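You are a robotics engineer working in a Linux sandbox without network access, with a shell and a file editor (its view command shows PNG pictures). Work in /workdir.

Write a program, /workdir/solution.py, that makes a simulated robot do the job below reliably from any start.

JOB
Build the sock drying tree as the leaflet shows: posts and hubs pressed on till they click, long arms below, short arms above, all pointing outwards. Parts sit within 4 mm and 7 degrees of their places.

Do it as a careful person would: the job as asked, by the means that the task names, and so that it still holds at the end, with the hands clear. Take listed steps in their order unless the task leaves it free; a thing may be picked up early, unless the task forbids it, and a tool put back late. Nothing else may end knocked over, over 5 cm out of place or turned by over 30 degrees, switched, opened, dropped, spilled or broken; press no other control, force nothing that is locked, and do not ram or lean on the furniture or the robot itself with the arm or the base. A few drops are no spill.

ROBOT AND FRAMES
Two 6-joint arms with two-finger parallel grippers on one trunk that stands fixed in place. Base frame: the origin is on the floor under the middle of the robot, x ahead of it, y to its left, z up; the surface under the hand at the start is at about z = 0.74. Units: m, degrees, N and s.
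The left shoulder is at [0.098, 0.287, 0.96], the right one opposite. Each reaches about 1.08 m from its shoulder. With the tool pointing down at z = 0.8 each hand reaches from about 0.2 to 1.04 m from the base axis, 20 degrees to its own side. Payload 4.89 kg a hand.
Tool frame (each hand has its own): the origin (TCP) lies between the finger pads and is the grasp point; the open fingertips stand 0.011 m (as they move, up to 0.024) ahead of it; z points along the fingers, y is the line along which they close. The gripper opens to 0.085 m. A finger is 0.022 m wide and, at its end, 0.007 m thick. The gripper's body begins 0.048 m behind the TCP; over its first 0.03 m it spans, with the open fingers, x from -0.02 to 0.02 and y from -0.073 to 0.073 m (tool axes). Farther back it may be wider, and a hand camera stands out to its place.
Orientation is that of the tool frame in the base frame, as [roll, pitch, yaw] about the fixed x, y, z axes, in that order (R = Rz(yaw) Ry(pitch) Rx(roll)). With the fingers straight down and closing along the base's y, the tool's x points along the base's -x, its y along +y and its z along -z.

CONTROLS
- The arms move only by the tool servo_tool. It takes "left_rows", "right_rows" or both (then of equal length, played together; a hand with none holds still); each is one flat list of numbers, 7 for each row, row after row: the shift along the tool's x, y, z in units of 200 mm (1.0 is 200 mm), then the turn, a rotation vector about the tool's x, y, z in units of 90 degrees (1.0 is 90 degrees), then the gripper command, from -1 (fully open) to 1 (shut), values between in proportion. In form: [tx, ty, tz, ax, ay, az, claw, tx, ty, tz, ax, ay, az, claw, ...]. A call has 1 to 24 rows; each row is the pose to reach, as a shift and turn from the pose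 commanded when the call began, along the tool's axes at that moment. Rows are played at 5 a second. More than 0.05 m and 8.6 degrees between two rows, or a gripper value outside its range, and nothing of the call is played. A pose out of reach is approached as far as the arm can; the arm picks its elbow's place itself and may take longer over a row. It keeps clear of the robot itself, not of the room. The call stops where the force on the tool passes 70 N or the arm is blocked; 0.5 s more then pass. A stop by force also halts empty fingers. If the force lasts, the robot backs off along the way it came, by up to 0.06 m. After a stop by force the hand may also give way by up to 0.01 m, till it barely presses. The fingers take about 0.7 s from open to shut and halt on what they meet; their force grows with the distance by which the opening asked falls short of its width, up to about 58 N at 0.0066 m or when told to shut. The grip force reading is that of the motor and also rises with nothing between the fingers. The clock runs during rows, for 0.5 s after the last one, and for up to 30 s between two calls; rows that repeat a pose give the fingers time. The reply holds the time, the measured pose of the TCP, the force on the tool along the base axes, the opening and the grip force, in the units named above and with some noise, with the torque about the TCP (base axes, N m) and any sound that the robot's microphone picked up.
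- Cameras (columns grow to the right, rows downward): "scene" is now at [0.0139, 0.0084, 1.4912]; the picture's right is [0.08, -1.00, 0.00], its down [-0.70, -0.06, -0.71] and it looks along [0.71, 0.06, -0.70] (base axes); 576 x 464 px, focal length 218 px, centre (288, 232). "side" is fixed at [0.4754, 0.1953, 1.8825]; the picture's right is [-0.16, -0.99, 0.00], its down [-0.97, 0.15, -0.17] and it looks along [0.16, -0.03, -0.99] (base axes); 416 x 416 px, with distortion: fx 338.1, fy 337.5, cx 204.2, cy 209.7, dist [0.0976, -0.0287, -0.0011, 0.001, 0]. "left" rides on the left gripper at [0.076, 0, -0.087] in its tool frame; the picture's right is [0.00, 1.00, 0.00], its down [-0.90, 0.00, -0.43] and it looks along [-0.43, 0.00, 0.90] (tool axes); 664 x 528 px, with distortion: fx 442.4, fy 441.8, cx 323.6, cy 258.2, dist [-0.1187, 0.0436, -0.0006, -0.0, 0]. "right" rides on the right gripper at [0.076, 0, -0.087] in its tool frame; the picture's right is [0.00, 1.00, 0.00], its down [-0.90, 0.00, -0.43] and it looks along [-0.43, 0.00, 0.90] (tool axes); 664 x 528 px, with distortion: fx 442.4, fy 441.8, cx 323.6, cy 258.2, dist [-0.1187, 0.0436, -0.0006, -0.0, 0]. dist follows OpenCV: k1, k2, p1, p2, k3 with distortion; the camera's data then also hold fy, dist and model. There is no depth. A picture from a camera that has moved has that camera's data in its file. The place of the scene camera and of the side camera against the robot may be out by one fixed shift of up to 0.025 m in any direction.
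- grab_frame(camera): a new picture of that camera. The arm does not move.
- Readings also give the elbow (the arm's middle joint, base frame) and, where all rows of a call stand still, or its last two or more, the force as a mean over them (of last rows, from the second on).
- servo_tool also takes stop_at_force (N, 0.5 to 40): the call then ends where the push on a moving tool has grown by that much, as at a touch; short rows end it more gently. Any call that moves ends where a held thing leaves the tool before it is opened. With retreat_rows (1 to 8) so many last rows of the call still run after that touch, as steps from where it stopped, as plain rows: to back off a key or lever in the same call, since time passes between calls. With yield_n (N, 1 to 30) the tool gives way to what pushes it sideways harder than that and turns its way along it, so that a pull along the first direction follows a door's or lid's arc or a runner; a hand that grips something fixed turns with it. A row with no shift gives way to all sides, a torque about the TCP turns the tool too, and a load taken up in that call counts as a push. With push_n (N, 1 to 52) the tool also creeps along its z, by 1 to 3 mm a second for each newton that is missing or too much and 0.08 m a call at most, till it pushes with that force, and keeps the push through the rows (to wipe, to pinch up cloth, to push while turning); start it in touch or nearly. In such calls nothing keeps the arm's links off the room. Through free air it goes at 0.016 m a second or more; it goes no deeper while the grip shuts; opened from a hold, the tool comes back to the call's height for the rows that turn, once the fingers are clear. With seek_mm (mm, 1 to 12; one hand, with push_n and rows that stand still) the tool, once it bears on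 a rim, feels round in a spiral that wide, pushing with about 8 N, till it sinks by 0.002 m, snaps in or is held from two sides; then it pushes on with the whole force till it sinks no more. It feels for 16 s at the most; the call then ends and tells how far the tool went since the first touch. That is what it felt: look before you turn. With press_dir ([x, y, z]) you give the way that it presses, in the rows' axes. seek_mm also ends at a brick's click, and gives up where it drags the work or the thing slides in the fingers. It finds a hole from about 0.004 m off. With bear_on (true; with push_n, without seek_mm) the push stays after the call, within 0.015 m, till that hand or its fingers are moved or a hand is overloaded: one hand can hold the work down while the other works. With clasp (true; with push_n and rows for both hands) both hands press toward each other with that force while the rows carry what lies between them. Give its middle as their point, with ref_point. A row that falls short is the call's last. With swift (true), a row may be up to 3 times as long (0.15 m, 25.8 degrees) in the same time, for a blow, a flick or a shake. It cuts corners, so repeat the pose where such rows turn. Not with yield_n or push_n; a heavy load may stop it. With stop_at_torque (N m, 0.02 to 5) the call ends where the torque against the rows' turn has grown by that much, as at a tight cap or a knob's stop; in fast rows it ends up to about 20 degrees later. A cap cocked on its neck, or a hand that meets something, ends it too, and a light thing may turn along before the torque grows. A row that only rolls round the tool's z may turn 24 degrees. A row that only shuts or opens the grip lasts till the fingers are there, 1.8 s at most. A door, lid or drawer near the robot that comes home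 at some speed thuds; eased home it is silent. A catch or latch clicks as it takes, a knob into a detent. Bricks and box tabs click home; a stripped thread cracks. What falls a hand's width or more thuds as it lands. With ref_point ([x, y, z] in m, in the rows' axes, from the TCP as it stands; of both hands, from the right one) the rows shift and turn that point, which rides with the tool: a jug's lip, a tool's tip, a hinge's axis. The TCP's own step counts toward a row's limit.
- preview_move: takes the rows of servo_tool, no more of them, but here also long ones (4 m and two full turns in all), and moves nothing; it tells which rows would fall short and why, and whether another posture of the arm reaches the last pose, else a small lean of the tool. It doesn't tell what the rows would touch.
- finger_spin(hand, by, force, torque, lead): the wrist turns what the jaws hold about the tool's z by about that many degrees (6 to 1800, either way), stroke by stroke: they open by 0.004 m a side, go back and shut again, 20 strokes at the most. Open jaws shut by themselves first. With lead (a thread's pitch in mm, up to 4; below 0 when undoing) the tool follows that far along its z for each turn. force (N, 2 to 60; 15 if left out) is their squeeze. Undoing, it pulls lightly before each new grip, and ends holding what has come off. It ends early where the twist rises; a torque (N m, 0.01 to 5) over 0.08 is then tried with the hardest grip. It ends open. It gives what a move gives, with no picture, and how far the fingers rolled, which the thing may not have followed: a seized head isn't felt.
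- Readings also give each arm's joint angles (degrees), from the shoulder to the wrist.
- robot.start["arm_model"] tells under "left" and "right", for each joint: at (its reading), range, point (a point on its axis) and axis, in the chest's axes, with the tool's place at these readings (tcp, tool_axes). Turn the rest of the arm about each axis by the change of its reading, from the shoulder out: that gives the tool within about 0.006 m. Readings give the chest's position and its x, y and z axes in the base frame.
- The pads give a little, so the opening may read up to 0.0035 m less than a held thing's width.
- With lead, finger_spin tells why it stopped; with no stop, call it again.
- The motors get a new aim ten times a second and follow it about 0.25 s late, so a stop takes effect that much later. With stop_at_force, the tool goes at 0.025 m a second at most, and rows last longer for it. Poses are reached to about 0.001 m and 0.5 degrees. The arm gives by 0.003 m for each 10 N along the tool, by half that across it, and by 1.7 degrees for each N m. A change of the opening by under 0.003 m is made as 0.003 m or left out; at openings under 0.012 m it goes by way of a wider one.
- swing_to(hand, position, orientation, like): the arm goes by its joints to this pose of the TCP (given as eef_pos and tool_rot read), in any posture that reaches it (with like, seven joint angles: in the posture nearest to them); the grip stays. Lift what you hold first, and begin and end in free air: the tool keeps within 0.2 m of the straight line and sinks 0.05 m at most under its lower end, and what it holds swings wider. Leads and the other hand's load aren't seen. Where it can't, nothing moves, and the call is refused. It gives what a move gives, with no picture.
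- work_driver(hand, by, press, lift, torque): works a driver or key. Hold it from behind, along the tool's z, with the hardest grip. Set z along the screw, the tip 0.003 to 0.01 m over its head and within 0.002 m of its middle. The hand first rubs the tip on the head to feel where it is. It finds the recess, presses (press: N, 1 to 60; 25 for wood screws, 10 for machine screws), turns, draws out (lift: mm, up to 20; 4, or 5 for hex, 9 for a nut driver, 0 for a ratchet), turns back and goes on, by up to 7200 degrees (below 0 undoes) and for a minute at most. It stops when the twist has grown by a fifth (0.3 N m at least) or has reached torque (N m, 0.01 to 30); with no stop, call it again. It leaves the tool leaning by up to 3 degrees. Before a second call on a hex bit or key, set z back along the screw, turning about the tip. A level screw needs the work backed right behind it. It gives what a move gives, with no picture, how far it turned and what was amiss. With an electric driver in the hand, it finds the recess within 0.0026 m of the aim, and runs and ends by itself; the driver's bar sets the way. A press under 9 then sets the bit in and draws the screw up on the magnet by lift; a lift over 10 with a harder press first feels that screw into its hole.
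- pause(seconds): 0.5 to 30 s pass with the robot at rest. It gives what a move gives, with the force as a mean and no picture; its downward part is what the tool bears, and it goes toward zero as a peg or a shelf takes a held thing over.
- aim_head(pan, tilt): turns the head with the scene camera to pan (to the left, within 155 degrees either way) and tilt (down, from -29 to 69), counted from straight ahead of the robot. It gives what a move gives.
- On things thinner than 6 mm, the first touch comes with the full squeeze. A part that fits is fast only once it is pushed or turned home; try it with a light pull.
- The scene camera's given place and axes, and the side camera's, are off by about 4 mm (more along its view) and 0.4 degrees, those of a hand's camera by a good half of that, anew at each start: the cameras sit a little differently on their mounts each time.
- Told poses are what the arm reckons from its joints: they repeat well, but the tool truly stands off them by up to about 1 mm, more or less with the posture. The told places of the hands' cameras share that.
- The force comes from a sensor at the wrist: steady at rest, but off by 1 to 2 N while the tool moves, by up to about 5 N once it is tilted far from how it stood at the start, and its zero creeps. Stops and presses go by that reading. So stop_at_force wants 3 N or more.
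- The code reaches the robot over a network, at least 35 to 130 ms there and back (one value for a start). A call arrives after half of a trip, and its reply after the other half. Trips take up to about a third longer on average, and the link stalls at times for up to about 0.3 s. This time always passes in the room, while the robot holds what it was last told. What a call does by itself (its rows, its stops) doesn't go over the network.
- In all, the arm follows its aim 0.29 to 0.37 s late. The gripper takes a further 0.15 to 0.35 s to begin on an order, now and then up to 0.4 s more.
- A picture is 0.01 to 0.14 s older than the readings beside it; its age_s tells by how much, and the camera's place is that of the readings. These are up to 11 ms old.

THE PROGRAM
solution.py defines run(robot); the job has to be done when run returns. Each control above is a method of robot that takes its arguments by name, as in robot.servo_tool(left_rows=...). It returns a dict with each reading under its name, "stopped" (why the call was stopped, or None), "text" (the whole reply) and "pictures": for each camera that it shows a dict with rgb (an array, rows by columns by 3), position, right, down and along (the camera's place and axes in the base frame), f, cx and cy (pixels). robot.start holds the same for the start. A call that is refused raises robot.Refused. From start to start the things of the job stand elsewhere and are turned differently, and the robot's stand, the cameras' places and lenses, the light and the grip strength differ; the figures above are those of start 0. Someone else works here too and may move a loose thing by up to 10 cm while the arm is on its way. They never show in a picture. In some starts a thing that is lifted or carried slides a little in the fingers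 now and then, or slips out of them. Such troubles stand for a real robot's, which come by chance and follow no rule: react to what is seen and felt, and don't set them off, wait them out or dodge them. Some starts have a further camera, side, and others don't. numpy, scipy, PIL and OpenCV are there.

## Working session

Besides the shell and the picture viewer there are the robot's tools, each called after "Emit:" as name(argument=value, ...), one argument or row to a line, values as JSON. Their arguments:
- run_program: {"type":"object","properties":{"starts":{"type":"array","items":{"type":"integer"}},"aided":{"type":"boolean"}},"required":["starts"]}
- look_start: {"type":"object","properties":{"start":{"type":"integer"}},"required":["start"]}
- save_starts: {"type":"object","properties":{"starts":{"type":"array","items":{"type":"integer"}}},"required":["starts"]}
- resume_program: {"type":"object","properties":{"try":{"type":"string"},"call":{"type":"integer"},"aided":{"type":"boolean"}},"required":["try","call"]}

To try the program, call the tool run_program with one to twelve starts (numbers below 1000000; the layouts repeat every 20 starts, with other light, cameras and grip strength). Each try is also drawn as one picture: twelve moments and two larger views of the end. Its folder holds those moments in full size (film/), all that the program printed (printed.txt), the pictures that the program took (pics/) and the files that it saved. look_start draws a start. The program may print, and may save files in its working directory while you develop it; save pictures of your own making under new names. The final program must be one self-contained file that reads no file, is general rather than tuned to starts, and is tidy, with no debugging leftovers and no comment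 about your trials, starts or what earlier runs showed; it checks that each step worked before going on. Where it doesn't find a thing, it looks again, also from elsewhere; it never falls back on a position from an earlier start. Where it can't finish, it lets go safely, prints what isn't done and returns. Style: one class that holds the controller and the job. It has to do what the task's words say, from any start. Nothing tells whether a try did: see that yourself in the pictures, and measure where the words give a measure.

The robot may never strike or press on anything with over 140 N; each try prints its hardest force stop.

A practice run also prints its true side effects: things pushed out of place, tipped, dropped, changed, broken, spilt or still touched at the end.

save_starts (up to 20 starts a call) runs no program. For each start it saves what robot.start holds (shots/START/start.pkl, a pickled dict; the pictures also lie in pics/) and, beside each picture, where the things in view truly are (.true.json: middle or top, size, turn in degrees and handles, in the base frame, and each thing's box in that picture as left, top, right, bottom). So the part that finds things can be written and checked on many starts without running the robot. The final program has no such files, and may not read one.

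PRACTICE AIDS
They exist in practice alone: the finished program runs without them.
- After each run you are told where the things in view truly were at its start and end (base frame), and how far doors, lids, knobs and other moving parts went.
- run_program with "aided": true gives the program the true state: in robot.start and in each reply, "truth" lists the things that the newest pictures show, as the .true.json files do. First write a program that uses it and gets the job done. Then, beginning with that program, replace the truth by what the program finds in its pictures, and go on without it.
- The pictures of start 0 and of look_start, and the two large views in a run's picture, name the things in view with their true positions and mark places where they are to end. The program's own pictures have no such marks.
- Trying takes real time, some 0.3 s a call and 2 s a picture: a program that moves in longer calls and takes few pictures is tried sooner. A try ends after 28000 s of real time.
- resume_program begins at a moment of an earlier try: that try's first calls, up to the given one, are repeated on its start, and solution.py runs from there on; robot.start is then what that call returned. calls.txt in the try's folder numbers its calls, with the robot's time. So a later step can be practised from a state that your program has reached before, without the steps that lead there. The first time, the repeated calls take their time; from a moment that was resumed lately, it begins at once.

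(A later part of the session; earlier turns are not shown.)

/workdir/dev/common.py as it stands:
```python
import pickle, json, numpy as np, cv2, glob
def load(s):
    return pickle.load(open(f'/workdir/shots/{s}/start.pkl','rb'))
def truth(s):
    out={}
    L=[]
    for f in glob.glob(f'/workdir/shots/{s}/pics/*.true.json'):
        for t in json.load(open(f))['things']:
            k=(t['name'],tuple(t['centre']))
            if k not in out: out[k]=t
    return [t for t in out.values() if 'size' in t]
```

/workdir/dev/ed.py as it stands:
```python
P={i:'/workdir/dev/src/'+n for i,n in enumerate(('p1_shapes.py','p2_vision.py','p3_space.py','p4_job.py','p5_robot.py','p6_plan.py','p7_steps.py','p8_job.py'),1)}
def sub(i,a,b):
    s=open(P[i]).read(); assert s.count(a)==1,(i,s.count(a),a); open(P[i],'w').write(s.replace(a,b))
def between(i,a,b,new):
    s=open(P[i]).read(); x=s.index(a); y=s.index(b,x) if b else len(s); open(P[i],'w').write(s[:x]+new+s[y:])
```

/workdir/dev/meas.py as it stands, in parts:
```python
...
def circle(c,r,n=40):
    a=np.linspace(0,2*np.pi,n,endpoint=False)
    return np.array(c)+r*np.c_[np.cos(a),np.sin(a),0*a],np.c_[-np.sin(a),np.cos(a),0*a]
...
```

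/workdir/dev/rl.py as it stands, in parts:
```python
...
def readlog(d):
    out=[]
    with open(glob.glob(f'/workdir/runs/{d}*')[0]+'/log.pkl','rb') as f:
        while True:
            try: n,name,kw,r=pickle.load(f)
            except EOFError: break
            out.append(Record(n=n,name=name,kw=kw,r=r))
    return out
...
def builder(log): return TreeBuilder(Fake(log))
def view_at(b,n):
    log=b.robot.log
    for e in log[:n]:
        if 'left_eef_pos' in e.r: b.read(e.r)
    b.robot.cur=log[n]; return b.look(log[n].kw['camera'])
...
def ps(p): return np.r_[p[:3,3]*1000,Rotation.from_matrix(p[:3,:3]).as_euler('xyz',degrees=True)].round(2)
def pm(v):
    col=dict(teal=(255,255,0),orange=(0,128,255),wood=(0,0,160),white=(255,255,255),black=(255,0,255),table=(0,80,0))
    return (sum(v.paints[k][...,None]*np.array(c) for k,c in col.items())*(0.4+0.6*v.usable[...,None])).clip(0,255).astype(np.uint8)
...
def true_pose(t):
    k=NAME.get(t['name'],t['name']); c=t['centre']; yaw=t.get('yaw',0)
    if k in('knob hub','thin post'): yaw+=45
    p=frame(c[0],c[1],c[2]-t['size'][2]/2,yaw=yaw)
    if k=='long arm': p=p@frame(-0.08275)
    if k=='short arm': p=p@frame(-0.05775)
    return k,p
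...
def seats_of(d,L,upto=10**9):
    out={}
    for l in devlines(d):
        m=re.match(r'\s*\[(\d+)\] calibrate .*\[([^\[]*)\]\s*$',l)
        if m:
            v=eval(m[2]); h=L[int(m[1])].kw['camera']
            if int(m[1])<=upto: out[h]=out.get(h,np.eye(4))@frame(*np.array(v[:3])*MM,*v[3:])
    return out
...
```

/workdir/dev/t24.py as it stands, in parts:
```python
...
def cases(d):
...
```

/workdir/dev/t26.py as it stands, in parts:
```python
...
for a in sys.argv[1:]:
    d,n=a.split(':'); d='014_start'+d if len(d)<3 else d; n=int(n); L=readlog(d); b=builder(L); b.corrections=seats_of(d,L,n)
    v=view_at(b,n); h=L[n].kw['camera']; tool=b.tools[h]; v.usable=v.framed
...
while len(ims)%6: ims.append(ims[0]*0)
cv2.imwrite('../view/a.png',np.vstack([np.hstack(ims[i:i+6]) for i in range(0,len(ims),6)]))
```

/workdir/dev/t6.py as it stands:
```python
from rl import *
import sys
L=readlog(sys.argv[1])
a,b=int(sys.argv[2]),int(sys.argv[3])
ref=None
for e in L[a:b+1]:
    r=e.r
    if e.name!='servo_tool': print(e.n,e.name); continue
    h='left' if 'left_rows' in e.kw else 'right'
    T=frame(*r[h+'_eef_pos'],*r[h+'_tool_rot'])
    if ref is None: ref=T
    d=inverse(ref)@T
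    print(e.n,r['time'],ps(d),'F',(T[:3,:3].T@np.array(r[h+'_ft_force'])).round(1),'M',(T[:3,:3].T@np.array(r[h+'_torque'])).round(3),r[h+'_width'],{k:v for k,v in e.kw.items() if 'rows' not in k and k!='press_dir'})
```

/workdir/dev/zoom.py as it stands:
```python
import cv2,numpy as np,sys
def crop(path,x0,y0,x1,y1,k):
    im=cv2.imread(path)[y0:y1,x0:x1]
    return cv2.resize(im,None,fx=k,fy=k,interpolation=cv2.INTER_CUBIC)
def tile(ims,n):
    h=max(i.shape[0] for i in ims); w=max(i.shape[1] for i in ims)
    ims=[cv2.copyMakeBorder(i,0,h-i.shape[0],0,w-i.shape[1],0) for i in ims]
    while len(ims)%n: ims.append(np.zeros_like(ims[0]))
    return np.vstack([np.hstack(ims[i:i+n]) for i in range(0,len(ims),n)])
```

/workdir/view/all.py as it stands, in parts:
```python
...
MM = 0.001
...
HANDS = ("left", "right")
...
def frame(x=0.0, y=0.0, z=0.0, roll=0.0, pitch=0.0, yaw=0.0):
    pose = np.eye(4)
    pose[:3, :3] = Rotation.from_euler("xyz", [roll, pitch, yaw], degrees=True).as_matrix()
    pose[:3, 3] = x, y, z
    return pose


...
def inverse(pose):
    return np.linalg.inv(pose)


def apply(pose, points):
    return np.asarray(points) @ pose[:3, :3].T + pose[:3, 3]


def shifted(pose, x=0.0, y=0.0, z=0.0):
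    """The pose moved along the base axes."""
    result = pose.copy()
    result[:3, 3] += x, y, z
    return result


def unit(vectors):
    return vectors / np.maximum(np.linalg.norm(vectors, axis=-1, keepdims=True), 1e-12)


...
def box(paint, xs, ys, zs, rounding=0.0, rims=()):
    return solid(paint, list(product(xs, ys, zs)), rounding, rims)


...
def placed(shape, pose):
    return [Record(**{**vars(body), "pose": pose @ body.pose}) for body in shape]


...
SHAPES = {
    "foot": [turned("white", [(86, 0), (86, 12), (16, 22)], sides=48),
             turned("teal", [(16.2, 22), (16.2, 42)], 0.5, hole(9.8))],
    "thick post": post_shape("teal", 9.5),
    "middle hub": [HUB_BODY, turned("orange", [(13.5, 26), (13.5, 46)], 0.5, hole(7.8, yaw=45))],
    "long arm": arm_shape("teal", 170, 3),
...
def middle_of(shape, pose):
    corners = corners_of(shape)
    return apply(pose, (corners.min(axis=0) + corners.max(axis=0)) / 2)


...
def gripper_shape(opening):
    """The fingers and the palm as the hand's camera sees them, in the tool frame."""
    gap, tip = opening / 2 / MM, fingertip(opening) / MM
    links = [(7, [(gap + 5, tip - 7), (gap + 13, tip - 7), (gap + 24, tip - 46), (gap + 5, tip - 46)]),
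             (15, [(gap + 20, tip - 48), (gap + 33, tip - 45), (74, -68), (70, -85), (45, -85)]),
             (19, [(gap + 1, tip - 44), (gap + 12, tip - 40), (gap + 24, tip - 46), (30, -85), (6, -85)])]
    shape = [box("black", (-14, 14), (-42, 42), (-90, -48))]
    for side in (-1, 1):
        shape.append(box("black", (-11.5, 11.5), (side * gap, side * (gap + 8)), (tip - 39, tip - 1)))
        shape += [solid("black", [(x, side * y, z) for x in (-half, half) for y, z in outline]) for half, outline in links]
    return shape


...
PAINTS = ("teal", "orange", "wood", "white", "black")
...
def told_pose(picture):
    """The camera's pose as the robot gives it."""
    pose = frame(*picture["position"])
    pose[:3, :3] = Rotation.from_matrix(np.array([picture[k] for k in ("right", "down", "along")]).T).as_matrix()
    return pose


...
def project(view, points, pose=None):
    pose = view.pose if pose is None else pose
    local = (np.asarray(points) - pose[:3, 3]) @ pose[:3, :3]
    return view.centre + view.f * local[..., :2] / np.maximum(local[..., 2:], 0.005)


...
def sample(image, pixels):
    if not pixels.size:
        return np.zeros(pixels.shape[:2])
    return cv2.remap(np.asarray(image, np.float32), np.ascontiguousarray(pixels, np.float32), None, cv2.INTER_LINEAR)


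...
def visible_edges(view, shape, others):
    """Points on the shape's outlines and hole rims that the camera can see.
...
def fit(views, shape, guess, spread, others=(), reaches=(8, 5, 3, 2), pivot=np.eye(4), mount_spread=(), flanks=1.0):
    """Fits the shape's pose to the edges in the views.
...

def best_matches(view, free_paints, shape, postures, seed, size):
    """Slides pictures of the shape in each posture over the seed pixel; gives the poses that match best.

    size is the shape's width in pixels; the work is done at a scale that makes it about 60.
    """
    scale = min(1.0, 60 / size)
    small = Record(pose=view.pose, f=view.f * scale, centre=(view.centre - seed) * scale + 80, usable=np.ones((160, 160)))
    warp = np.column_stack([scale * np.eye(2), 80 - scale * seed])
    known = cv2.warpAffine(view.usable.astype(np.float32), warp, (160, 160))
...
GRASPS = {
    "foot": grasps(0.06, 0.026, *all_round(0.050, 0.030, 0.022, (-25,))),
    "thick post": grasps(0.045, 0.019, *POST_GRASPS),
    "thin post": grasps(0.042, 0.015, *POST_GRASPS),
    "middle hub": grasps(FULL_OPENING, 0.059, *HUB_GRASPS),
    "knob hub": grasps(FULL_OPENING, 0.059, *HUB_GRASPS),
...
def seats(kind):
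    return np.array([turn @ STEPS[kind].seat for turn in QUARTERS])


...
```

```bash
cd /workdir/dev; cat > t28.py <<'E'
from rl import *
ims=[]
for a in sys.argv[1:]:
    d,n=a.split(':'); d='014_start'+d if len(d)<3 else d; n=int(n); L=readlog(d); b=builder(L); b.corrections=seats_of(d,L,n)
    v=view_at(b,n); h=L[n].kw['camera']; tool=b.tools[h]; v.usable=v.framed
    g0=inverse(GRASPS['short arm'].tools[0]); P=tool@g0; others=placed(gripper_shape(b.widths[h]+0.001),tool)
    e=visible_edges(v,placed(SHAPES['short arm'],P),others); uv=project(v,e.place)
    k=2; c=project(v,apply(P,[[.06,0,.03]]))[0]; x0,x1=int((c[0]-42)*k),int((c[0]+42)*k)
    for im in (np.clip(v.rgb[:,:,::-1]*1.3,0,255).astype(np.uint8),pm(v)):
        im=cv2.resize(im,None,fx=k,fy=k,interpolation=cv2.INTER_CUBIC)
        for u in uv: cv2.circle(im,tuple(np.round((u+.5)*k-.5).astype(int)),1,(255,0,0),-1)
        col=im[-860:,x0:x0+168].copy(); cv2.putText(col,a,(60,14),0,0.5,(255,255,255),1); ims.append(col)
cv2.imwrite('../view/a.png',np.hstack(ims))
E
grep -h "load short" ../runs/014_start[56]/dev.txt | cut -c1-80; python t28.py 5:51 5:292 6:299 6:320 6:343
```

```text
  [52] load short arm 1 [-0.9, -0.1, 2.6, 0.1, -1.5, 0.2] sc 0.93 f 0.74 v 0.73 
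  [71] load short arm 3 [-0.2, 1.2, 0.4, -0.2, 0.0, -0.3] sc 0.93 f 0.83 v 1.00 
  [291] load short arm 1 [0.5, 1.3, -0.3, -0.2, 0.3, -0.1] sc 0.94 f 0.76 v 0.77
  [293] load short arm 1 [0.1, 0.0, -0.1, -0.1, 0.0, -0.0] sc 0.92 f 0.76 v 0.77
  [295] load short arm 1 [-0.2, 0.0, -0.1, -0.1, 0.2, -0.0] sc 0.92 f 0.74 v 0.7
  [297] load short arm 1 [0.0, 0.0, -0.1, -0.1, 0.1, -0.0] sc 0.92 f 0.77 v 0.77
  [299] load short arm 1 [0.1, 0.0, -0.2, -0.1, 0.1, -0.0] sc 0.92 f 0.77 v 0.77
  [304] load short arm 1 [-0.6, 0.0, 0.9, 0.1, -0.3, -0.1] sc 0.84 f 0.79 v 0.77
  [320] load short arm 1 [0.5, 1.3, 0.0, -0.2, 0.2, -0.1] sc 0.93 f 0.78 v 0.77 
  [322] load short arm 1 [-0.2, 1.3, -0.2, -0.2, 0.7, -0.1] sc 0.93 f 0.74 v 0.7
  [360] load short arm 3 [1.1, 1.3, 2.8, -0.2, -1.7, -0.2] sc 0.94 f 0.77 v 0.77
  [362] load short arm 3 [0.1, 0.1, -0.2, -0.1, 0.1, -0.1] sc 0.93 f 0.78 v 0.77
  [364] load short arm 3 [0.0, 0.0, -0.1, -0.1, 0.1, -0.0] sc 0.93 f 0.79 v 0.77
  [394] load short arm 4 [-1.1, 1.4, 2.6, -0.0, -1.3, -0.3] sc 0.93 f 0.86 v 0.7
  [396] load short arm 4 [-0.0, 0.1, 0.1, 0.0, -0.0, -0.0] sc 0.93 f 0.84 v 0.72
  [423] load short arm 2 [1.3, 1.3, -0.2, -0.2, -3.7, -0.2] sc 0.87 f 0.80 v 0.9
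  [457] load short arm 2 [-0.1, 1.3, -0.0, -0.1, 1.1, -0.3] sc 0.87 f 0.80 v 0.9
  [477] load short arm 2 [-0.3, 1.2, 0.1, -0.2, 1.7, -0.2] sc 0.87 f 0.83 v 0.98
  [497] load short arm 2 [-0.7, 1.3, 0.3, -0.0, 1.5, -0.3] sc 0.86 f 0.80 v 0.95
  [517] load short arm 2 [-0.8, 1.3, 0.4, -0.0, 1.9, -0.3] sc 0.87 f 0.77 v 0.95
  [533] load short arm 2 [6.1, 1.2, 0.6, -0.2, -16.6, -0.0] sc 0.87 f 0.70 v 0.9
  [536] load short arm 2 [1.3, 0.0, -0.9, -0.2, -3.7, -0.0] sc 0.83 f 0.82 v 0.9
  [556] load short arm 2 [-0.4, 1.4, 0.6, 0.0, -0.5, -0.2] sc 0.93 f 0.84 v 0.72
  [558] load short arm 2 [-0.1, 0.1, 0.3, 0.1, -0.1, -0.0] sc 0.92 f 0.85 v 0.72
  [70] load short arm 1 [-0.6, -0.5, 0.6, 0.1, -0.6, -0.1] sc 0.93 f 0.81 v 0.71
  [300] load short arm 3 [-0.7, 0.5, 1.4, 0.2, -1.3, 0.1] sc 0.94 f 0.88 v 0.73 
  [302] load short arm 3 [-0.1, 0.0, 0.5, 0.0, -0.3, 0.0] sc 0.93 f 0.88 v 0.73 
  [323] load short arm 1 [-1.4, -0.2, 0.5, 0.1, 4.8, -0.0] sc 0.95 f 0.74 v 0.82
  [325] load short arm 1 [-0.1, -0.0, 0.4, -0.0, -0.2, -0.0] sc 0.94 f 0.81 v 0.
  [344] load short arm 2 [-0.1, 0.5, 2.5, -0.1, -1.7, 0.1] sc 0.95 f 0.88 v 0.73
  [346] load short arm 2 [0.2, 0.0, -0.2, -0.0, 0.1, -0.0] sc 0.94 f 0.87 v 0.73
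  [364] load short arm 4 [-5.1, 0.4, 4.6, -0.1, 22.0, 0.4] sc 0.92 f 0.76 v 0.88
  [368] load short arm 4 [0.0, -0.0, -0.2, -0.2, 0.1, -0.0] sc 0.91 f 0.77 v 0.8
  [384] load short arm 4 [-0.5, 0.5, 2.4, -0.1, -1.6, 0.1] sc 0.95 f 0.89 v 0.73
  [386] load short arm 4 [-0.2, -0.0, 0.0, 0.0, 0.1, -0.0] sc 0.93 f 0.91 v 0.73Traceback (most recent call last):
  File "/workdir/dev/t28.py", line 5, in <module>
    v=view_at(b,n); h=L[n].kw['camera']; tool=b.tools[h]; v.usable=v.framed
  File "/workdir/dev/rl.py", line 28, in view_at
    b.robot.cur=log[n]; return b.look(log[n].kw['camera'])
                                      ~~~~~~~~~^^^^^^^^^^
KeyError: 'camera'
```

```bash
cd /workdir/dev; python t28.py 5:52 5:291 6:300 6:323 6:384
```

```text
(no output)
```

View /workdir/view/a.png

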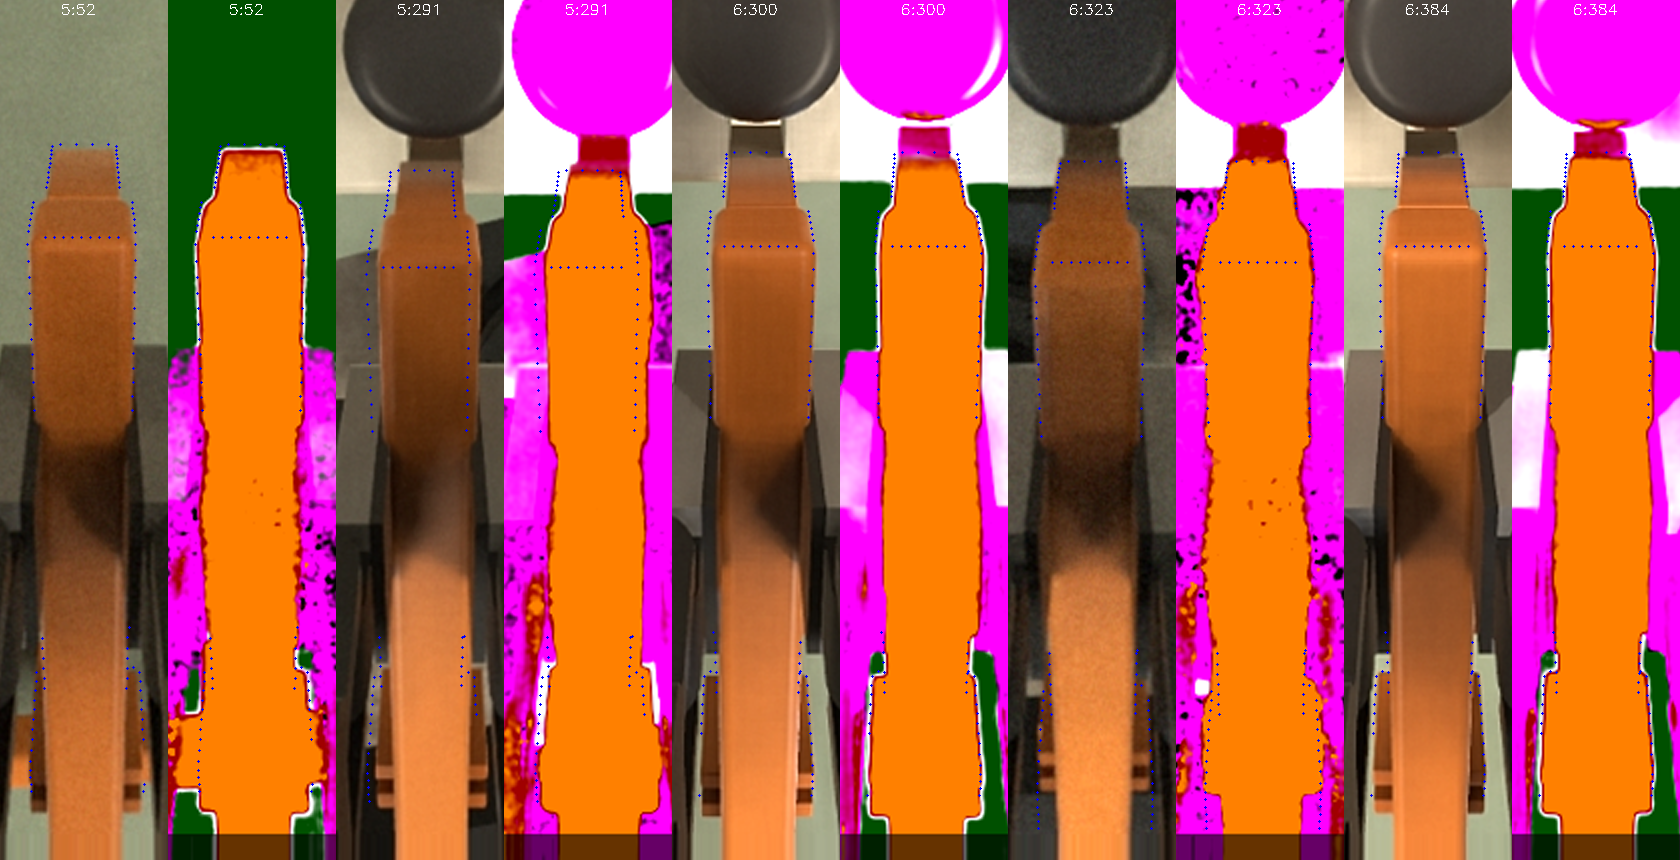

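```bash
cd /workdir/dev; python - <<'E'
from ed import *
sub(1,'box("black", (-14, 14), (-42, 42), (-90, -48))','box("black", (-14, 14), (-42, 42), (-90, -50))')
sub(2,'def best_matches(','''def crosswise_contrast(view, shape, others):
    """How clearly the paints end at those outlines of the shape that run from left to right in the view."""
    edges = visible_edges(view, shape, others)
    pixels = project(view, edges.place)
    across = unit(project(view, edges.place + 0.1 * MM * edges.outward) - pixels)
    lines = pixels[:, None] + np.array([-3, -1.5, 1.5, 3])[:, None] * across[:, None]
    weight = ~edges.is_rim * (np.abs(across[:, 1]) > 0.7) * np.where(edges.glance > 0.6, 0.2, 1)
    return sum(weight @ (sample(view.paints[PAINTS[number]], lines) @ [1, 1, -1, -1] * (edges.paint == number))
               for number in np.unique(edges.paint))


def best_matches(''')
E
cat > t27.py <<'E'
from rl import *
sys.argv=[sys.argv[0],'0.1','(.3,.2)']+sys.argv[1:]
import t24
for d in sys.argv[3:]:
    for kind,v,tool,g0,others in t24.cases(d):
        shape=SHAPES[kind]; e=middle_of(shape,g0)[0]; t=time.time()
        piv=inverse(g0)@frame(z=.007)
        r=fit([v],shape,tool@g0,(.1,1,.1,.3,.1,.3),others,reaches=(6,3,2),pivot=piv)
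        P=np.arange(-2,12,.5); swing=abs(e)>.02
        poses=[r.pose@piv@(frame(pitch=-np.sign(e)*p) if swing else frame(z=p*MM))@inverse(piv) for p in P]
        s=np.array([crosswise_contrast(v,placed(shape,p),others) for p in poses])
        k=(s-0.05*abs(P)).argmax(); far=np.abs(P-P[k])>1.3
        r=fit([v],shape,poses[k],(.3,.5,.3,.3,.5,.3) if swing else (.3,.5,1,.3,.3,.3),others,reaches=(3,2,2),pivot=piv,flanks=.1)
        q=ps(frame(z=-.007)@inverse(tool)@r.pose@inverse(g0)@frame(z=.007))
        print(f'({P[k]} s{s[k]:.1f} alt {P[far][s[far].argmax()]} s{s[far].max():.1f} > {q[0]:.1f} {q[2]:.1f} {q[4]:.1f} f{r.found:.2f})',end=' ')
E
(python t27.py 014_start1 014_start2 014_start3 014_start4 014_start8 > ../view/o1.txt &  python t27.py 014_start5 014_start6 > ../view/o2.txt; wait); cat ../view/o1.txt ../view/o2.txt | grep "(" | sed 's/4_start//' | cut -c1-150
```

```text
1 39 l short arm 1 0: (0.0 s5.5 alt -1.5 s2.1 > -0.0 0.0 -0.2 f0.92) 
1 93 l thick post 0: (0.5 s30.3 alt -1.0 s22.4 > 0.1 0.6 0.2 f0.88) (0.5 s34.0 alt -1.0 s19.3 > 0.1 0.5 0.1 f0.55) T0=-0.9 
1 115 l middle hub 0: (0.0 s57.0 alt -1.5 s5.4 > 0.6 -0.2 -0.1 f0.87) (0.0 s60.6 alt -1.5 s5.1 > 0.6 -0.2 -0.1 f0.88) T0=1.5 
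1 135 r long arm 1 0: (-1.0 s3.3 alt 6.5 s0.2 > -0.2 -0.1 -0.6 f0.70) (-0.5 s2.9 alt 8.0 s0.6 > -0.1 -0.0 -0.3 f0.64) (-1.0 s3.6 alt 6.0 s0.3 > -0.1 -
2 79 l thick post 0: (-0.5 s28.9 alt -2.0 s23.8 > -0.0 -0.7 0.2 f0.85) (-0.5 s27.4 alt -2.0 s20.4 > -0.1 -0.7 -0.0 f0.51) T0=1.0 
2 101 l middle hub 0: (0.0 s42.0 alt -1.5 s6.3 > 0.1 -0.3 -0.1 f0.87) (0.0 s60.7 alt -1.5 s6.8 > 0.2 -0.3 -0.0 f0.84) T0=1.6 
2 121 l long arm 2 0: (-0.5 s4.8 alt 1.5 s1.1 > 0.1 0.1 -0.4 f0.68) (-0.5 s4.5 alt 1.5 s1.1 > 0.1 0.1 -0.3 f0.71) T0=17.5 
2 142 l long arm 4 0: (-0.5 s4.0 alt 4.0 s0.2 > 0.1 0.1 -0.4 f0.88) (-0.5 s4.0 alt 1.0 s0.1 > 0.1 0.1 -0.4 f0.85) T0=18.7 T1.6=18.8 T-1.6=-1.2 
2 172 l long arm 3 0: (-0.5 s4.0 alt 5.5 s0.1 > 0.0 0.0 -0.6 f0.82) (-0.5 s3.9 alt 6.0 s0.2 > 0.0 0.0 -0.6 f0.78) T0=19.4 T1.6=19.5 T-1.6=-0.4 
2 203 l long arm 1 0: (-1.0 s4.4 alt 0.5 s0.0 > 0.1 0.1 -1.0 f0.79) (-0.5 s3.8 alt -2.0 s0.4 > 0.1 0.1 -0.6 f0.81) (-0.5 s4.3 alt -2.0 s0.2 > 0.1 0.1 
3 39 l long arm 2 0: (0.0 s5.1 alt -1.5 s1.3 > 0.2 0.1 -0.2 f0.75) 
3 57 l long arm 4 3: (-1.0 s14.4 alt 0.5 s10.4 > -0.3 -0.1 0.8 f0.55) 
3 73 l thick post 0: (0.5 s28.5 alt -1.5 s23.1 > -0.0 0.1 0.1 f0.82) (0.5 s27.6 alt -1.0 s20.0 > -0.0 0.1 0.1 f0.57) T0=1.0 
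3 100 r middle hub 0: (0.5 s43.9 alt -1.0 s10.9 > -0.0 0.1 0.1 f0.80) (0.5 s45.2 alt -1.0 s14.8 > 0.1 -0.0 0.1 f0.82) T0=1.4 
3 121 l long arm 1 0: (-0.5 s4.1 alt 1.0 s0.6 > 0.1 0.1 -0.4 f0.74) (-0.5 s3.9 alt 1.0 s0.6 > 0.0 0.1 -0.3 f0.70) (-0.5 s4.0 alt 1.0 s0.5 > 0.1 0.1 -0
4 39 l short arm 3 0: (0.0 s7.7 alt -1.5 s1.7 > 0.1 0.1 -0.1 f0.79) 
4 94 l thick post 0: (0.5 s25.2 alt -2.0 s23.8 > -0.0 0.3 0.1 f0.79) (0.5 s24.1 alt -2.0 s19.9 > -0.1 0.3 -0.1 f0.55) T0=-0.2 
4 116 l middle hub 0: (0.5 s41.3 alt -1.0 s15.9 > -0.3 0.4 -0.0 f0.79) (0.5 s48.8 alt -1.0 s18.5 > -0.3 0.3 0.0 f0.79) T0=1.3 
4 136 l long arm 4 0: (2.0 s5.1 alt 3.5 s0.4 > -0.1 -0.0 2.1 f0.67) (2.0 s4.6 alt 3.5 s0.8 > -0.2 -0.0 2.1 f0.61) T0=0.9 
4 157 l long arm 3 0: (0.0 s5.2 alt 1.5 s0.9 > 0.0 0.0 -0.0 f0.69) (0.0 s5.2 alt 1.5 s0.6 > 0.2 0.1 -0.1 f0.62) T0=14.8 
4 176 r long arm 2 0: (0.0 s3.9 alt -2.0 s1.3 > 0.0 0.0 0.1 f0.69) (0.0 s3.8 alt -2.0 s1.3 > 0.0 0.0 0.1 f0.75) T0=16.3 
4 199 l long arm 1 0: (0.0 s4.3 alt 1.5 s1.6 > 0.0 0.1 0.0 f0.68) (0.0 s4.4 alt 1.5 s2.0 > -0.0 0.0 0.1 f0.68) (0.0 s4.6 alt 1.5 s2.1 > -0.0 0.1 0.1 f
8 79 l thick post 0: (1.5 s39.3 alt 3.0 s18.9 > 0.2 1.3 0.4 f0.82) (1.5 s35.7 alt 3.0 s15.9 > 0.2 1.3 0.3 f0.56) T0=-0.6 
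8 101 r middle hub 1: (0.0 s43.6 alt -1.5 s6.3 > -0.1 0.1 0.1 f0.92) (0.0 s46.2 alt -1.5 s7.8 > -0.0 0.1 0.1 f0.91) T0=1.5 
8 122 l long arm 1 0: (0.0 s6.2 alt 1.5 s1.6 > 0.1 0.1 -0.1 f0.72) (0.0 s5.6 alt 1.5 s1.1 > 0.0 0.0 -0.1 f0.70) T0=0.7 
8 144 l long arm 2 0: (4.0 s5.6 alt 7.0 s0.2 > 0.2 0.1 3.8 f0.63) (4.0 s5.1 alt 5.5 s0.5 > 0.4 0.2 3.6 f0.73) T0=18.1 T1.6=18.2 T-1.6=-1.6 
8 174 l long arm 4 0: (0.0 s5.2 alt 7.0 s1.5 > 0.1 0.1 -0.1 f0.74) (0.0 s5.3 alt 7.0 s1.4 > 0.1 0.1 -0.1 f0.77) (0.0 s5.3 alt 6.5 s1.7 > 0.1 0.1 -0.0 
8 196 l long arm 3 0: (3.5 s7.3 alt 2.0 s1.3 > 0.0 0.0 3.5 f0.65) (3.5 s7.8 alt 2.0 s0.9 > 0.0 0.0 3.4 f0.66) T0=16.2 
5 40 l short arm 1 0: (0.0 s6.6 alt 8.5 s0.7 > -0.1 -0.0 -0.2 f0.60) 
5 58 r short arm 3 3: (1.5 s28.3 alt -0.5 s25.5 > -0.1 0.0 -1.4 f0.70) 
5 115 l thick post 0: (2.0 s23.0 alt 4.0 s21.5 > 0.2 3.6 0.1 f0.96) (2.0 s20.1 alt 4.0 s19.5 > 0.1 3.6 0.0 f0.58) T0=-0.8 
5 136 l middle hub 0: (0.5 s53.7 alt -1.0 s10.4 > -0.1 -0.1 0.4 f0.83) (0.5 s56.1 alt -1.0 s13.3 > 0.0 -0.1 0.4 f0.81) T0=1.2 
5 156 l long arm 1 0: (-0.5 s3.9 alt 1.5 s0.9 > 0.0 0.1 -0.3 f0.82) (0.0 s2.9 alt 1.5 s1.0 > 0.1 0.1 -0.1 f0.74) T0=17.7 
5 177 l long arm 4 0: (0.0 s2.9 alt 1.5 s1.1 > 0.1 0.1 -0.1 f0.73) (0.0 s4.5 alt 1.5 s0.8 > 0.1 0.1 -0.1 f0.70) T0=17.0 
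5 198 l long arm 2 0: (0.0 s5.2 alt 6.0 s1.2 > 0.1 0.1 -0.0 f0.81) (0.0 s5.3 alt 6.0 s1.0 > 0.0 0.0 0.0 f0.73) T0=6.8 
5 217 l long arm 3 0: (-0.5 s4.0 alt 1.5 s0.4 > 0.1 0.1 -0.3 f0.76) (-0.5 s3.9 alt 1.5 s0.4 > 0.0 0.1 -0.3 f0.77) T0=19.3 
5 237 l thin post 0: (0.5 s30.7 alt -1.0 s16.9 > 0.1 0.3 0.2 f0.92) (0.5 s27.7 alt -1.0 s13.9 > 0.0 0.3 0.1 f0.55) T0=16.0 
5 257 r knob hub 0: (0.0 s90.7 alt -1.5 s42.7 > 0.1 -0.1 0.1 f0.80) (0.0 s80.1 alt -1.5 s35.6 > 0.1 -0.1 0.1 f0.80) T0=2.0 
5 280 r short arm 1 0: (0.0 s4.7 alt -2.0 s0.9 > 0.0 0.0 0.1 f0.76) (-0.5 s4.7 alt 1.0 s0.7 > 0.1 0.1 -0.2 f0.78) (0.0 s4.6 alt -2.0 s0.1 > 0.0 0.0 0.
5 310 r short arm 1 0: (-0.5 s4.6 alt 1.0 s1.3 > 0.0 0.0 -0.4 f0.75) (0.0 s4.3 alt 9.0 s0.1 > 0.0 0.0 0.1 f0.82) T0=1.2 
5 347 r short arm 3 0: (0.5 s8.0 alt 5.5 s2.2 > 0.0 0.0 0.6 f0.77) (0.5 s6.7 alt -2.0 s0.8 > 0.0 0.0 0.6 f0.76) (0.5 s6.8 alt -2.0 s1.1 > 0.0 0.0 0.6 
5 383 r short arm 4 0: (0.0 s7.1 alt -1.5 s1.7 > 0.1 0.1 -0.3 f0.78) (0.0 s7.5 alt 5.5 s2.3 > 0.2 0.1 -0.3 f0.78) T0=18.1 T1.6=18.0 T-1.6=-1.6 
5 413 r short arm 2 20: (-1.0 s126.8 alt 0.5 s82.3 > -0.2 -1.1 -0.2 f0.69) 
5 446 r short arm 2 16: (0.0 s180.1 alt -1.5 s112.4 > -0.1 -0.1 0.1 f0.74) 
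5 467 r short arm 2 16: (-0.5 s182.3 alt 1.0 s87.3 > -0.2 -0.1 0.0 f0.79) 
5 487 r short arm 2 16: (-0.5 s170.5 alt -2.0 s101.8 > -0.4 -0.2 0.0 f0.70) 
5 507 r short arm 2 16: (-0.5 s170.6 alt -2.0 s94.6 > -0.4 -0.2 0.0 f0.72) 
5 523 r short arm 2 12: (7.5 s177.6 alt 9.0 s97.7 > 0.3 6.8 -0.1 f0.54) (7.5 s176.8 alt 9.0 s110.6 > 0.3 6.7 -0.1 f0.56) 
5 542 r short arm 2 0: (0.0 s6.1 alt -1.5 s3.3 > -0.2 -0.1 -0.1 f0.89) (0.0 s5.8 alt -1.5 s2.7 > -0.1 -0.1 -0.1 f0.91) T0=0.1 
6 40 l long arm 4 3: (-0.5 s18.7 alt -2.0 s12.2 > -0.2 0.0 0.3 f0.69) 
6 57 l short arm 1 0: (-1.0 s2.4 alt 8.5 s1.4 > -0.2 -0.0 -1.0 f0.71) 
6 115 l thick post 0: (0.0 s30.4 alt -1.5 s21.4 > 0.0 0.1 0.1 f0.83) (2.0 s28.5 alt 0.5 s21.3 > -0.1 1.7 -0.1 f0.62) T0=-0.6 
6 136 r middle hub 0: (0.0 s53.3 alt -1.5 s4.6 > 0.1 -0.2 0.1 f0.88) (0.0 s56.0 alt -1.5 s6.6 > 0.2 -0.3 0.1 f0.87) T0=1.4 
6 158 l long arm 2 0: (-0.5 s2.5 alt -2.0 s1.4 > 0.1 0.1 -0.5 f0.82) (-0.5 s2.2 alt -2.0 s1.2 > 0.1 0.1 -0.5 f0.79) T0=19.3 
6 178 l long arm 3 0: (-0.5 s2.1 alt -2.0 s0.2 > -0.1 -0.0 -0.3 f0.77) (-0.5 s2.0 alt 1.0 s0.1 > -0.1 -0.0 -0.4 f0.70) T0=-0.3 
6 198 r long arm 4 0: (0.0 s1.9 alt 5.0 s0.2 > 0.0 0.0 0.1 f0.82) (1.0 s2.6 alt -0.5 s1.7 > -0.0 0.0 1.0 f0.81) T0=1.3 
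6 220 l long arm 1 0: (4.5 s3.2 alt 3.0 s2.0 > -0.0 0.0 4.4 f0.61) (4.5 s3.2 alt 3.0 s2.0 > -0.0 0.0 4.5 f0.53) T0=17.0 
6 245 l thin post 0: (0.5 s25.2 alt -1.0 s18.5 > -0.0 0.1 0.2 f0.83) (0.5 s24.6 alt -1.0 s15.0 > -0.1 0.1 -0.0 f0.56) T0=1.4 
6 266 r knob hub 0: (0.0 s51.5 alt 1.5 s15.0 > 0.3 -0.1 0.0 f0.85) (0.0 s47.5 alt 1.5 s11.3 > 0.3 -0.0 0.0 f0.85) T0=1.6 
6 288 r short arm 3 0: (-0.5 s6.0 alt 10.5 s1.4 > 0.1 0.1 -0.5 f0.81) (-0.5 s5.9 alt 10.5 s1.5 > 0.1 0.1 -0.5 f0.80) T0=-0.9 
6 309 l short arm 1 0: (4.0 s4.3 alt 0.5 s3.2 > 0.0 0.0 4.0 f0.65) (1.0 s3.5 alt 4.5 s3.6 > -0.1 -0.0 1.0 f0.60) T0=1.9 
6 332 r short arm 2 0: (0.0 s9.4 alt 1.5 s1.3 > 0.2 0.1 -0.1 f0.93) (0.0 s8.0 alt -1.5 s1.4 > 0.2 0.1 -0.1 f0.90) T0=-1.7 
6 353 r short arm 4 0: (8.5 s8.9 alt 7.0 s8.5 > -0.1 -0.0 8.5 f0.28) (7.0 s7.0 alt 8.5 s5.2 > 0.0 -0.0 7.0 f0.29) 
6 374 r short arm 4 0: (0.0 s8.1 alt -1.5 s1.9 > -0.0 0.0 -0.0 f0.87) (0.0 s6.0 alt 8.0 s1.4 > 0.0 0.0 -0.0 f0.85) T0=16.4 
```

```bash
cd /workdir/dev; head -c 1200 layouts.txt; echo; python - <<'E'
from rl import *
for t in truth(7): print(t['name'],t['centre'],t.get('yaw'))
E
sed -n '/\[280 /,/\[310 /p' ../runs/014_start5/dev.txt | cut -c1-140;  python t6.py 014_start5 290 300; grep -n "left the" ../runs/01[234]*/dev.txt | cut -c1-200
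```

```text
START 0 ['scene', 'right', 'left', 'side'] [0.659, 0.4511, 0.9921] [-179.9, -0.1, 180.0] [0.6224, -0.1449, 1.0751] [-180.0, 0.0, 180.0] [4.8, 44.6] [-0.0, -0.0001, 0.9599]
    knob hub [0.879, -0.3, 0.766] [0.083, 0.083, 0.052] -56.0 0 [0.74, 0.792] []
    long arm [0.707, 0.323, 0.757] [0.175, 0.02, 0.034] -2.0 0 [0.74, 0.774] []
    long arm [0.594, 0.128, 0.757] [0.175, 0.02, 0.034] -69.0 0 [0.74, 0.774] []
    long arm [0.61, 0.479, 0.757] [0.175, 0.02, 0.034] 84.0 0 [0.74, 0.774] []
    long arm [0.818, 0.51, 0.757] [0.175, 0.02, 0.034] -44.0 0 [0.74, 0.774] []
    middle hub [0.895, -0.005, 0.763] [0.059, 0.059, 0.046] -176.0 0 [0.74, 0.786] []
    post holder [0.906, 0.268, 0.752] [0.12, 0.05, 0.024] -122.0 0 [0.74, 0.764] []
    round foot [0.752, 0.089, 0.761] [0.172, 0.168, 0.042] 3.0 0 [0.74, 0.782] []
    short arm [0.726, -0.175, 0.757] [0.124, 0.02, 0.034] -81.0 0 [0.74, 0.774] []
    short arm [0.89, -0.141, 0.757] [0.124, 0.02, 0.034] -59.0 0 [0.74, 0.774] []
    short arm [0.634, -0.233, 0.757] [0.124, 0.02, 0.034] 109.0 0 [0.74, 0.774] []
    short arm [0.802, -0.418, 0.757] [0.124, 0.02, 0.034] -8.0 0 [0.74, 0.774] []
    thick post [0.923, 0.295, 0.79] [0.019, 0
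round foot [0.673, 0.132, 0.761] 74.0
long arm [0.539, 0.278, 0.757] -8.0
long arm [0.545, 0.331, 0.757] 2.0
long arm [0.571, 0.378, 0.757] -4.0
long arm [0.637, 0.53, 0.757] -178.0
short arm [0.735, -0.055, 0.757] 161.0
short arm [0.829, -0.208, 0.757] -46.0
short arm [0.549, -0.178, 0.757] 56.0
short arm [0.541, -0.418, 0.757] 4.0
thick post [0.708, 0.377, 0.79] -79.0
middle hub [0.563, -0.045, 0.763] -81.0
thin post [0.72, 0.314, 0.79] -124.0
knob hub [0.717, -0.345, 0.766] 4.0
post holder [0.714, 0.345, 0.752] -79.0
[280 t=614.4] pick right short arm 1 0
  [282] sight short arm 1 [658.8, -257.2, 740.0, 0.0, 0.0, 90.5] sc 0.89 f 0.94 v 1.00 
  [284] sight short arm 1 [659.0, -256.9, 740.0, 0.0, 0.0, 90.6] sc 0.88 f 0.95 v 1.00 
  [291] load short arm 1 [0.5, 1.3, -0.3, -0.2, 0.3, -0.1] sc 0.94 f 0.76 v 0.77 
  [291] sight foot [640.3, 25.1, 740.0, 0.0, 0.0, 30.4] sc 0.92 f 0.94 v 0.98 
  [293] load short arm 1 [0.1, 0.0, -0.1, -0.1, 0.0, -0.0] sc 0.92 f 0.76 v 0.77 
  [293] sight foot [640.2, 24.9, 740.0, 0.0, 0.0, 30.3] sc 0.92 f 0.91 v 0.98 
  [295] load short arm 1 [-0.2, 0.0, -0.1, -0.1, 0.2, -0.0] sc 0.92 f 0.74 v 0.77 
  [295] sight foot [640.1, 25.0, 740.0, 0.0, 0.0, 30.2] sc 0.92 f 0.88 v 0.98 
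  [297] load short arm 1 [0.0, 0.0, -0.1, -0.1, 0.1, -0.0] sc 0.92 f 0.77 v 0.77 
  [297] sight foot [640.1, 25.0, 740.0, 0.0, 0.0, 30.2] sc 0.92 f 0.88 v 0.98 
  [299] load short arm 1 [0.1, 0.0, -0.2, -0.1, 0.1, -0.0] sc 0.92 f 0.77 v 0.77 
  [299] sight foot [640.1, 25.0, 740.0, 0.0, 0.0, 30.2] sc 0.92 f 0.87 v 0.98 
TROUBLE 300 the short arm does not settle over its seat
spot short arm 1 right 0 [660.8, -240.8, 740.0, 0.0, 0.0, 135.0] 0.43
  [304] load short arm 1 [-0.6, 0.0, 0.9, 0.1, -0.3, -0.1] sc 0.84 f 0.79 v 0.77 
  [307 t=661.3] stopped=stopped in row 9 (right hand): the force on the tool changed by as much as was asked; the commanded pose now l heard
  [310] sight short arm 1 [661.4, -239.7, 740.0, 0.0, 0.0, 135.2] sc 0.87 f 0.92 v 1.00 
[310 t=664.5] pick right short arm 1 0
290 634.5 [-0.  0.  0. -0.  0. -0.] F [ 0.2 -0.1  0.3] M [-0.01  -0.039  0.   ] 0.0116 {}
291 grab_frame
292 636.8 [-0.03 -1.11 11.2  -0.1  -0.5  -0.5 ] F [-0.2 -0.5  0.3] M [-0.048  0.054  0.001] 0.0116 {}
293 grab_frame
294 639.3 [-0.13 -1.09 11.2  -0.1  -0.5  -0.  ] F [-0.1 -0.2  0.2] M [-0.002  0.032  0.   ] 0.0116 {}
295 grab_frame
296 641.8 [-0.13 -1.09 11.2  -0.1  -0.5  -0.  ] F [-0.2 -0.   0.3] M [0.001 0.041 0.   ] 0.0116 {}
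297 grab_frame
298 644.2 [-0.13 -1.09 11.2  -0.1  -0.5  -0.  ] F [-0.2 -0.4  0.2] M [-0.041  0.042  0.001] 0.0116 {}
299 grab_frame
300 646.6 [-0.27 -0.84 10.8   0.5  -0.1   0.  ] F [-0.3 -0.2  0.2] M [-0.038  0.052 -0.   ] 0.0116 {}
../runs/013_start4/dev.txt:19:  [33 t=106.5] stopped=stopped in row 7 (left hand): the held thing left the tool; the commanded pose is now the measured one heard=None
../runs/013_start7/dev.txt:19:  [32 t=102.8] stopped=stopped in row 3 (left hand): the held thing left the tool; the commanded pose is now the measured one heard=None
../runs/013_start7/dev.txt:20:TROUBLE 32 the left hand stopped in row 3 (left hand): the held thing left the tool; the commanded pose is now the measured one
../runs/014_start5/dev.txt:174:  [341 t=722.6] stopped=stopped in row 5 (right hand): the held thing left the tool; the commanded pose is now the measured one heard=None
../runs/014_start5/dev.txt:175:TROUBLE 341 the right hand stopped in row 5 (right hand): the held thing left the tool; the commanded pose is now the measured one
```

```bash
cd /workdir/dev; python - <<'E'
from rl import *
L=readlog('014_start5'); b=builder(L)
for e in L[290:301]:
    if e.name=='servo_tool':
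        rows=np.array(e.kw['right_rows']).reshape(-1,7); print(e.n,len(rows),(rows[-1,:6]*[200,200,200,90,90,90]).round(2),e.r['right_eef_pos'],e.r['right_tool_rot'],e.r['right_joint angles'])
    else:
        v=view_at(b,e.n); print(e.n,ps(b.tools['right']))
foot=frame(.6401,.025,.74,yaw=30.2)
for s in seats('short arm'): print(ps(shifted(foot@s@GRASPS['short arm'].tools[0],z=.028)))
E
```

```text
290 19 [-264.01   68.46   35.58   -0.28   -0.15  -74.54] [0.5883, 0.0392, 1.0305] [180.0, 0.3, -15.0] [29.9, 28.1, 0.0, 70.9, 98.9, 89.8, -135.1]
291 [ 588.08   41.14 1030.39 -179.92    0.37  -15.03]
292 3 [ 0.18 -1.47 11.11  0.16 -0.33 -0.15] [0.5885, 0.0403, 1.0193] [179.9, 0.8, -14.5] [29.9, 28.7, 0.0, 71.6, 99.7, 89.5, -135.6]
293 [ 587.88   42.06 1019.5   179.94    0.82  -14.54]
294 3 [-0.16  0.2  -0.13  0.08  0.05  0.15] [0.5884, 0.0403, 1.0193] [179.9, 0.8, -15.0] [29.9, 28.7, 0.0, 71.6, 99.7, 89.5, -135.1]
295 [ 587.84   42.11 1019.22  179.94    0.84  -15.03]
296 3 [-0.16  0.01 -0.13  0.08  0.05  0.  ] [0.5884, 0.0403, 1.0193] [179.9, 0.8, -15.0] [29.9, 28.7, 0.0, 71.6, 99.7, 89.5, -135.1]
297 [ 587.83   42.11 1019.22  179.94    0.84  -15.03]
298 3 [-0.1   0.1  -0.13  0.08  0.05 -0.06] [0.5884, 0.0403, 1.0193] [179.9, 0.8, -15.0] [29.9, 28.7, 0.0, 71.6, 99.7, 89.5, -135.1]
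299 [ 587.83   42.11 1019.22  179.94    0.84  -15.03]
300 3 [-0.1   0.07 -0.13  0.08  0.05 -0.04] [0.5882, 0.0401, 1.0197] [-179.5, 0.4, -15.0] [29.8, 28.3, 0.0, 72.4, 100.7, 89.3, -135.2]
[ 653.77   76.73 1020.   -180.      0.   -104.8 ]
[ 588.37   38.67 1020.    180.      0.    -14.8 ]
[ 626.43  -26.73 1020.    180.      0.     75.2 ]
[ 691.83   11.33 1020.    180.      0.    165.2 ]
```

```bash
cd /workdir/dev; python - <<'E'
from rl import *
for s in range(1,9):
    L=readlog(f'014_start{s}'); last=None
    for h in HANDS:
        M=[]
        for e in L[:300]:
            if h+'_eef_pos' in e.r: T=frame(*e.r[h+'_eef_pos'],*e.r[h+'_tool_rot'])
            if e.n==0 or e.name=='grab_frame' and e.kw['camera']==h: M.append(ps(inverse(T)@told_pose(e.r['pictures'][h])))
        M=np.array(M); print(s,h,'start',M[0],'median',np.median(M[1:],0).round(2),'sd',M[1:].std(0).round(2))
print(L[2].name,L[2].r.keys() if L[2].name=='grab_frame' else L[3].r.keys())
print({k:v for k,v in L[0].r['pictures']['left'].items() if k!='rgb'})
E
```

```text
1 left start [ 75.8    0.07 -87.2  -25.49   0.03  90.  ] median [ 75.77   0.32 -87.27 -25.46   0.02  90.01] sd [0.27 0.25 0.16 0.03 0.04 0.03]
1 right start [ 75.7   -0.73 -87.   -25.48  -0.01  90.  ] median [ 75.22  -0.6  -87.1  -25.44   0.    90.02] sd [0.5  0.39 0.19 0.05 0.04 0.03]
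2 left start [ 75.5    0.3  -87.5  -25.51  -0.03  90.13] median [ 75.59   0.16 -87.21 -25.49  -0.01  90.1 ] sd [0.25 0.22 0.16 0.03 0.04 0.03]
2 right start [ 76.4   -0.35 -87.2  -25.47  -0.06  90.12] median [ 76.    -0.46 -87.14 -25.5   -0.01  90.11] sd [0.28 0.44 0.13 0.03 0.04 0.03]
3 left start [ 75.65   0.   -87.23 -25.46  -0.04  89.98] median [ 75.89   0.   -87.23 -25.48   0.    89.95] sd [0.19 0.2  0.17 0.03 0.03 0.03]
3 right start [ 74.9    0.1  -87.1  -25.47  -0.03  89.96] median [ 75.12   0.15 -87.1  -25.49  -0.01  89.94] sd [0.28 0.35 0.19 0.03 0.03 0.03]
4 left start [ 75.3    0.2  -87.   -25.49  -0.01  89.95] median [ 75.47  -0.05 -87.3  -25.5   -0.01  89.92] sd [0.25 0.24 0.16 0.04 0.04 0.03]
4 right start [ 76.3   -0.   -87.1  -25.54   0.01  89.94] median [ 76.32   0.02 -87.22 -25.49   0.    89.94] sd [0.73 0.35 0.24 0.05 0.04 0.03]
5 left start [ 75.2   -0.2  -87.1  -25.44  -0.01  90.02] median [ 75.64  -0.16 -87.3  -25.48   0.    89.99] sd [0.3  0.35 0.17 0.03 0.03 0.03]
5 right start [ 76.     1.1  -87.2  -25.46   0.05  90.  ] median [ 75.94   0.42 -87.13 -25.47   0.01  90.02] sd [0.7  0.54 0.2  0.04 0.03 0.06]
6 left start [ 75.5   -0.2  -87.3  -25.5   -0.06  90.05] median [ 75.62  -0.14 -87.21 -25.49  -0.01  90.07] sd [0.21 0.27 0.15 0.03 0.04 0.03]
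6 right start [ 75.8    0.5  -87.3  -25.46  -0.03  90.07] median [ 75.6    0.43 -87.1  -25.46   0.01  90.06] sd [0.53 0.38 0.15 0.03 0.04 0.03]
7 left start [ 75.85   0.   -87.33 -25.43  -0.03  89.99] median [ 75.89  -0.05 -87.17 -25.47   0.    89.97] sd [0.24 0.22 0.14 0.04 0.04 0.03]
7 right start [ 75.25   0.2  -87.23 -25.45  -0.    89.91] median [ 75.56   0.34 -87.09 -25.48  -0.01  90.  ] sd [0.33 0.48 0.18 0.03 0.04 0.03]
8 left start [ 76.    -0.4  -87.2  -25.38  -0.01  89.99] median [ 75.89  -0.12 -87.24 -25.41   0.02  89.98] sd [0.28 0.2  0.16 0.08 0.07 0.03]
8 right start [ 75.2    0.47 -87.   -25.39   0.01  89.97] median [ 75.35   0.55 -87.04 -25.41   0.01  89.98] sd [0.31 0.53 0.17 0.07 0.06 0.03]
servo_tool dict_keys(['stopped', 'text', 'taken', 'pictures'])
{'position': array([0.4422, 0.2134, 1.1544]), 'right': array([-0.0001,  1.    , -0.0002]), 'down': array([0.9035, 0.0002, 0.4287]), 'along': array([ 0.4287, -0.0002, -0.9035]), 'f': 442.4, 'cx': 323.6, 'cy': 258.2, 'fy': 441.8, 'dist': array([-0.1187,  0.0436, -0.0006, -0.    ,  0.    ]), 'model': 'radial', 'age_s': 0.015}
```

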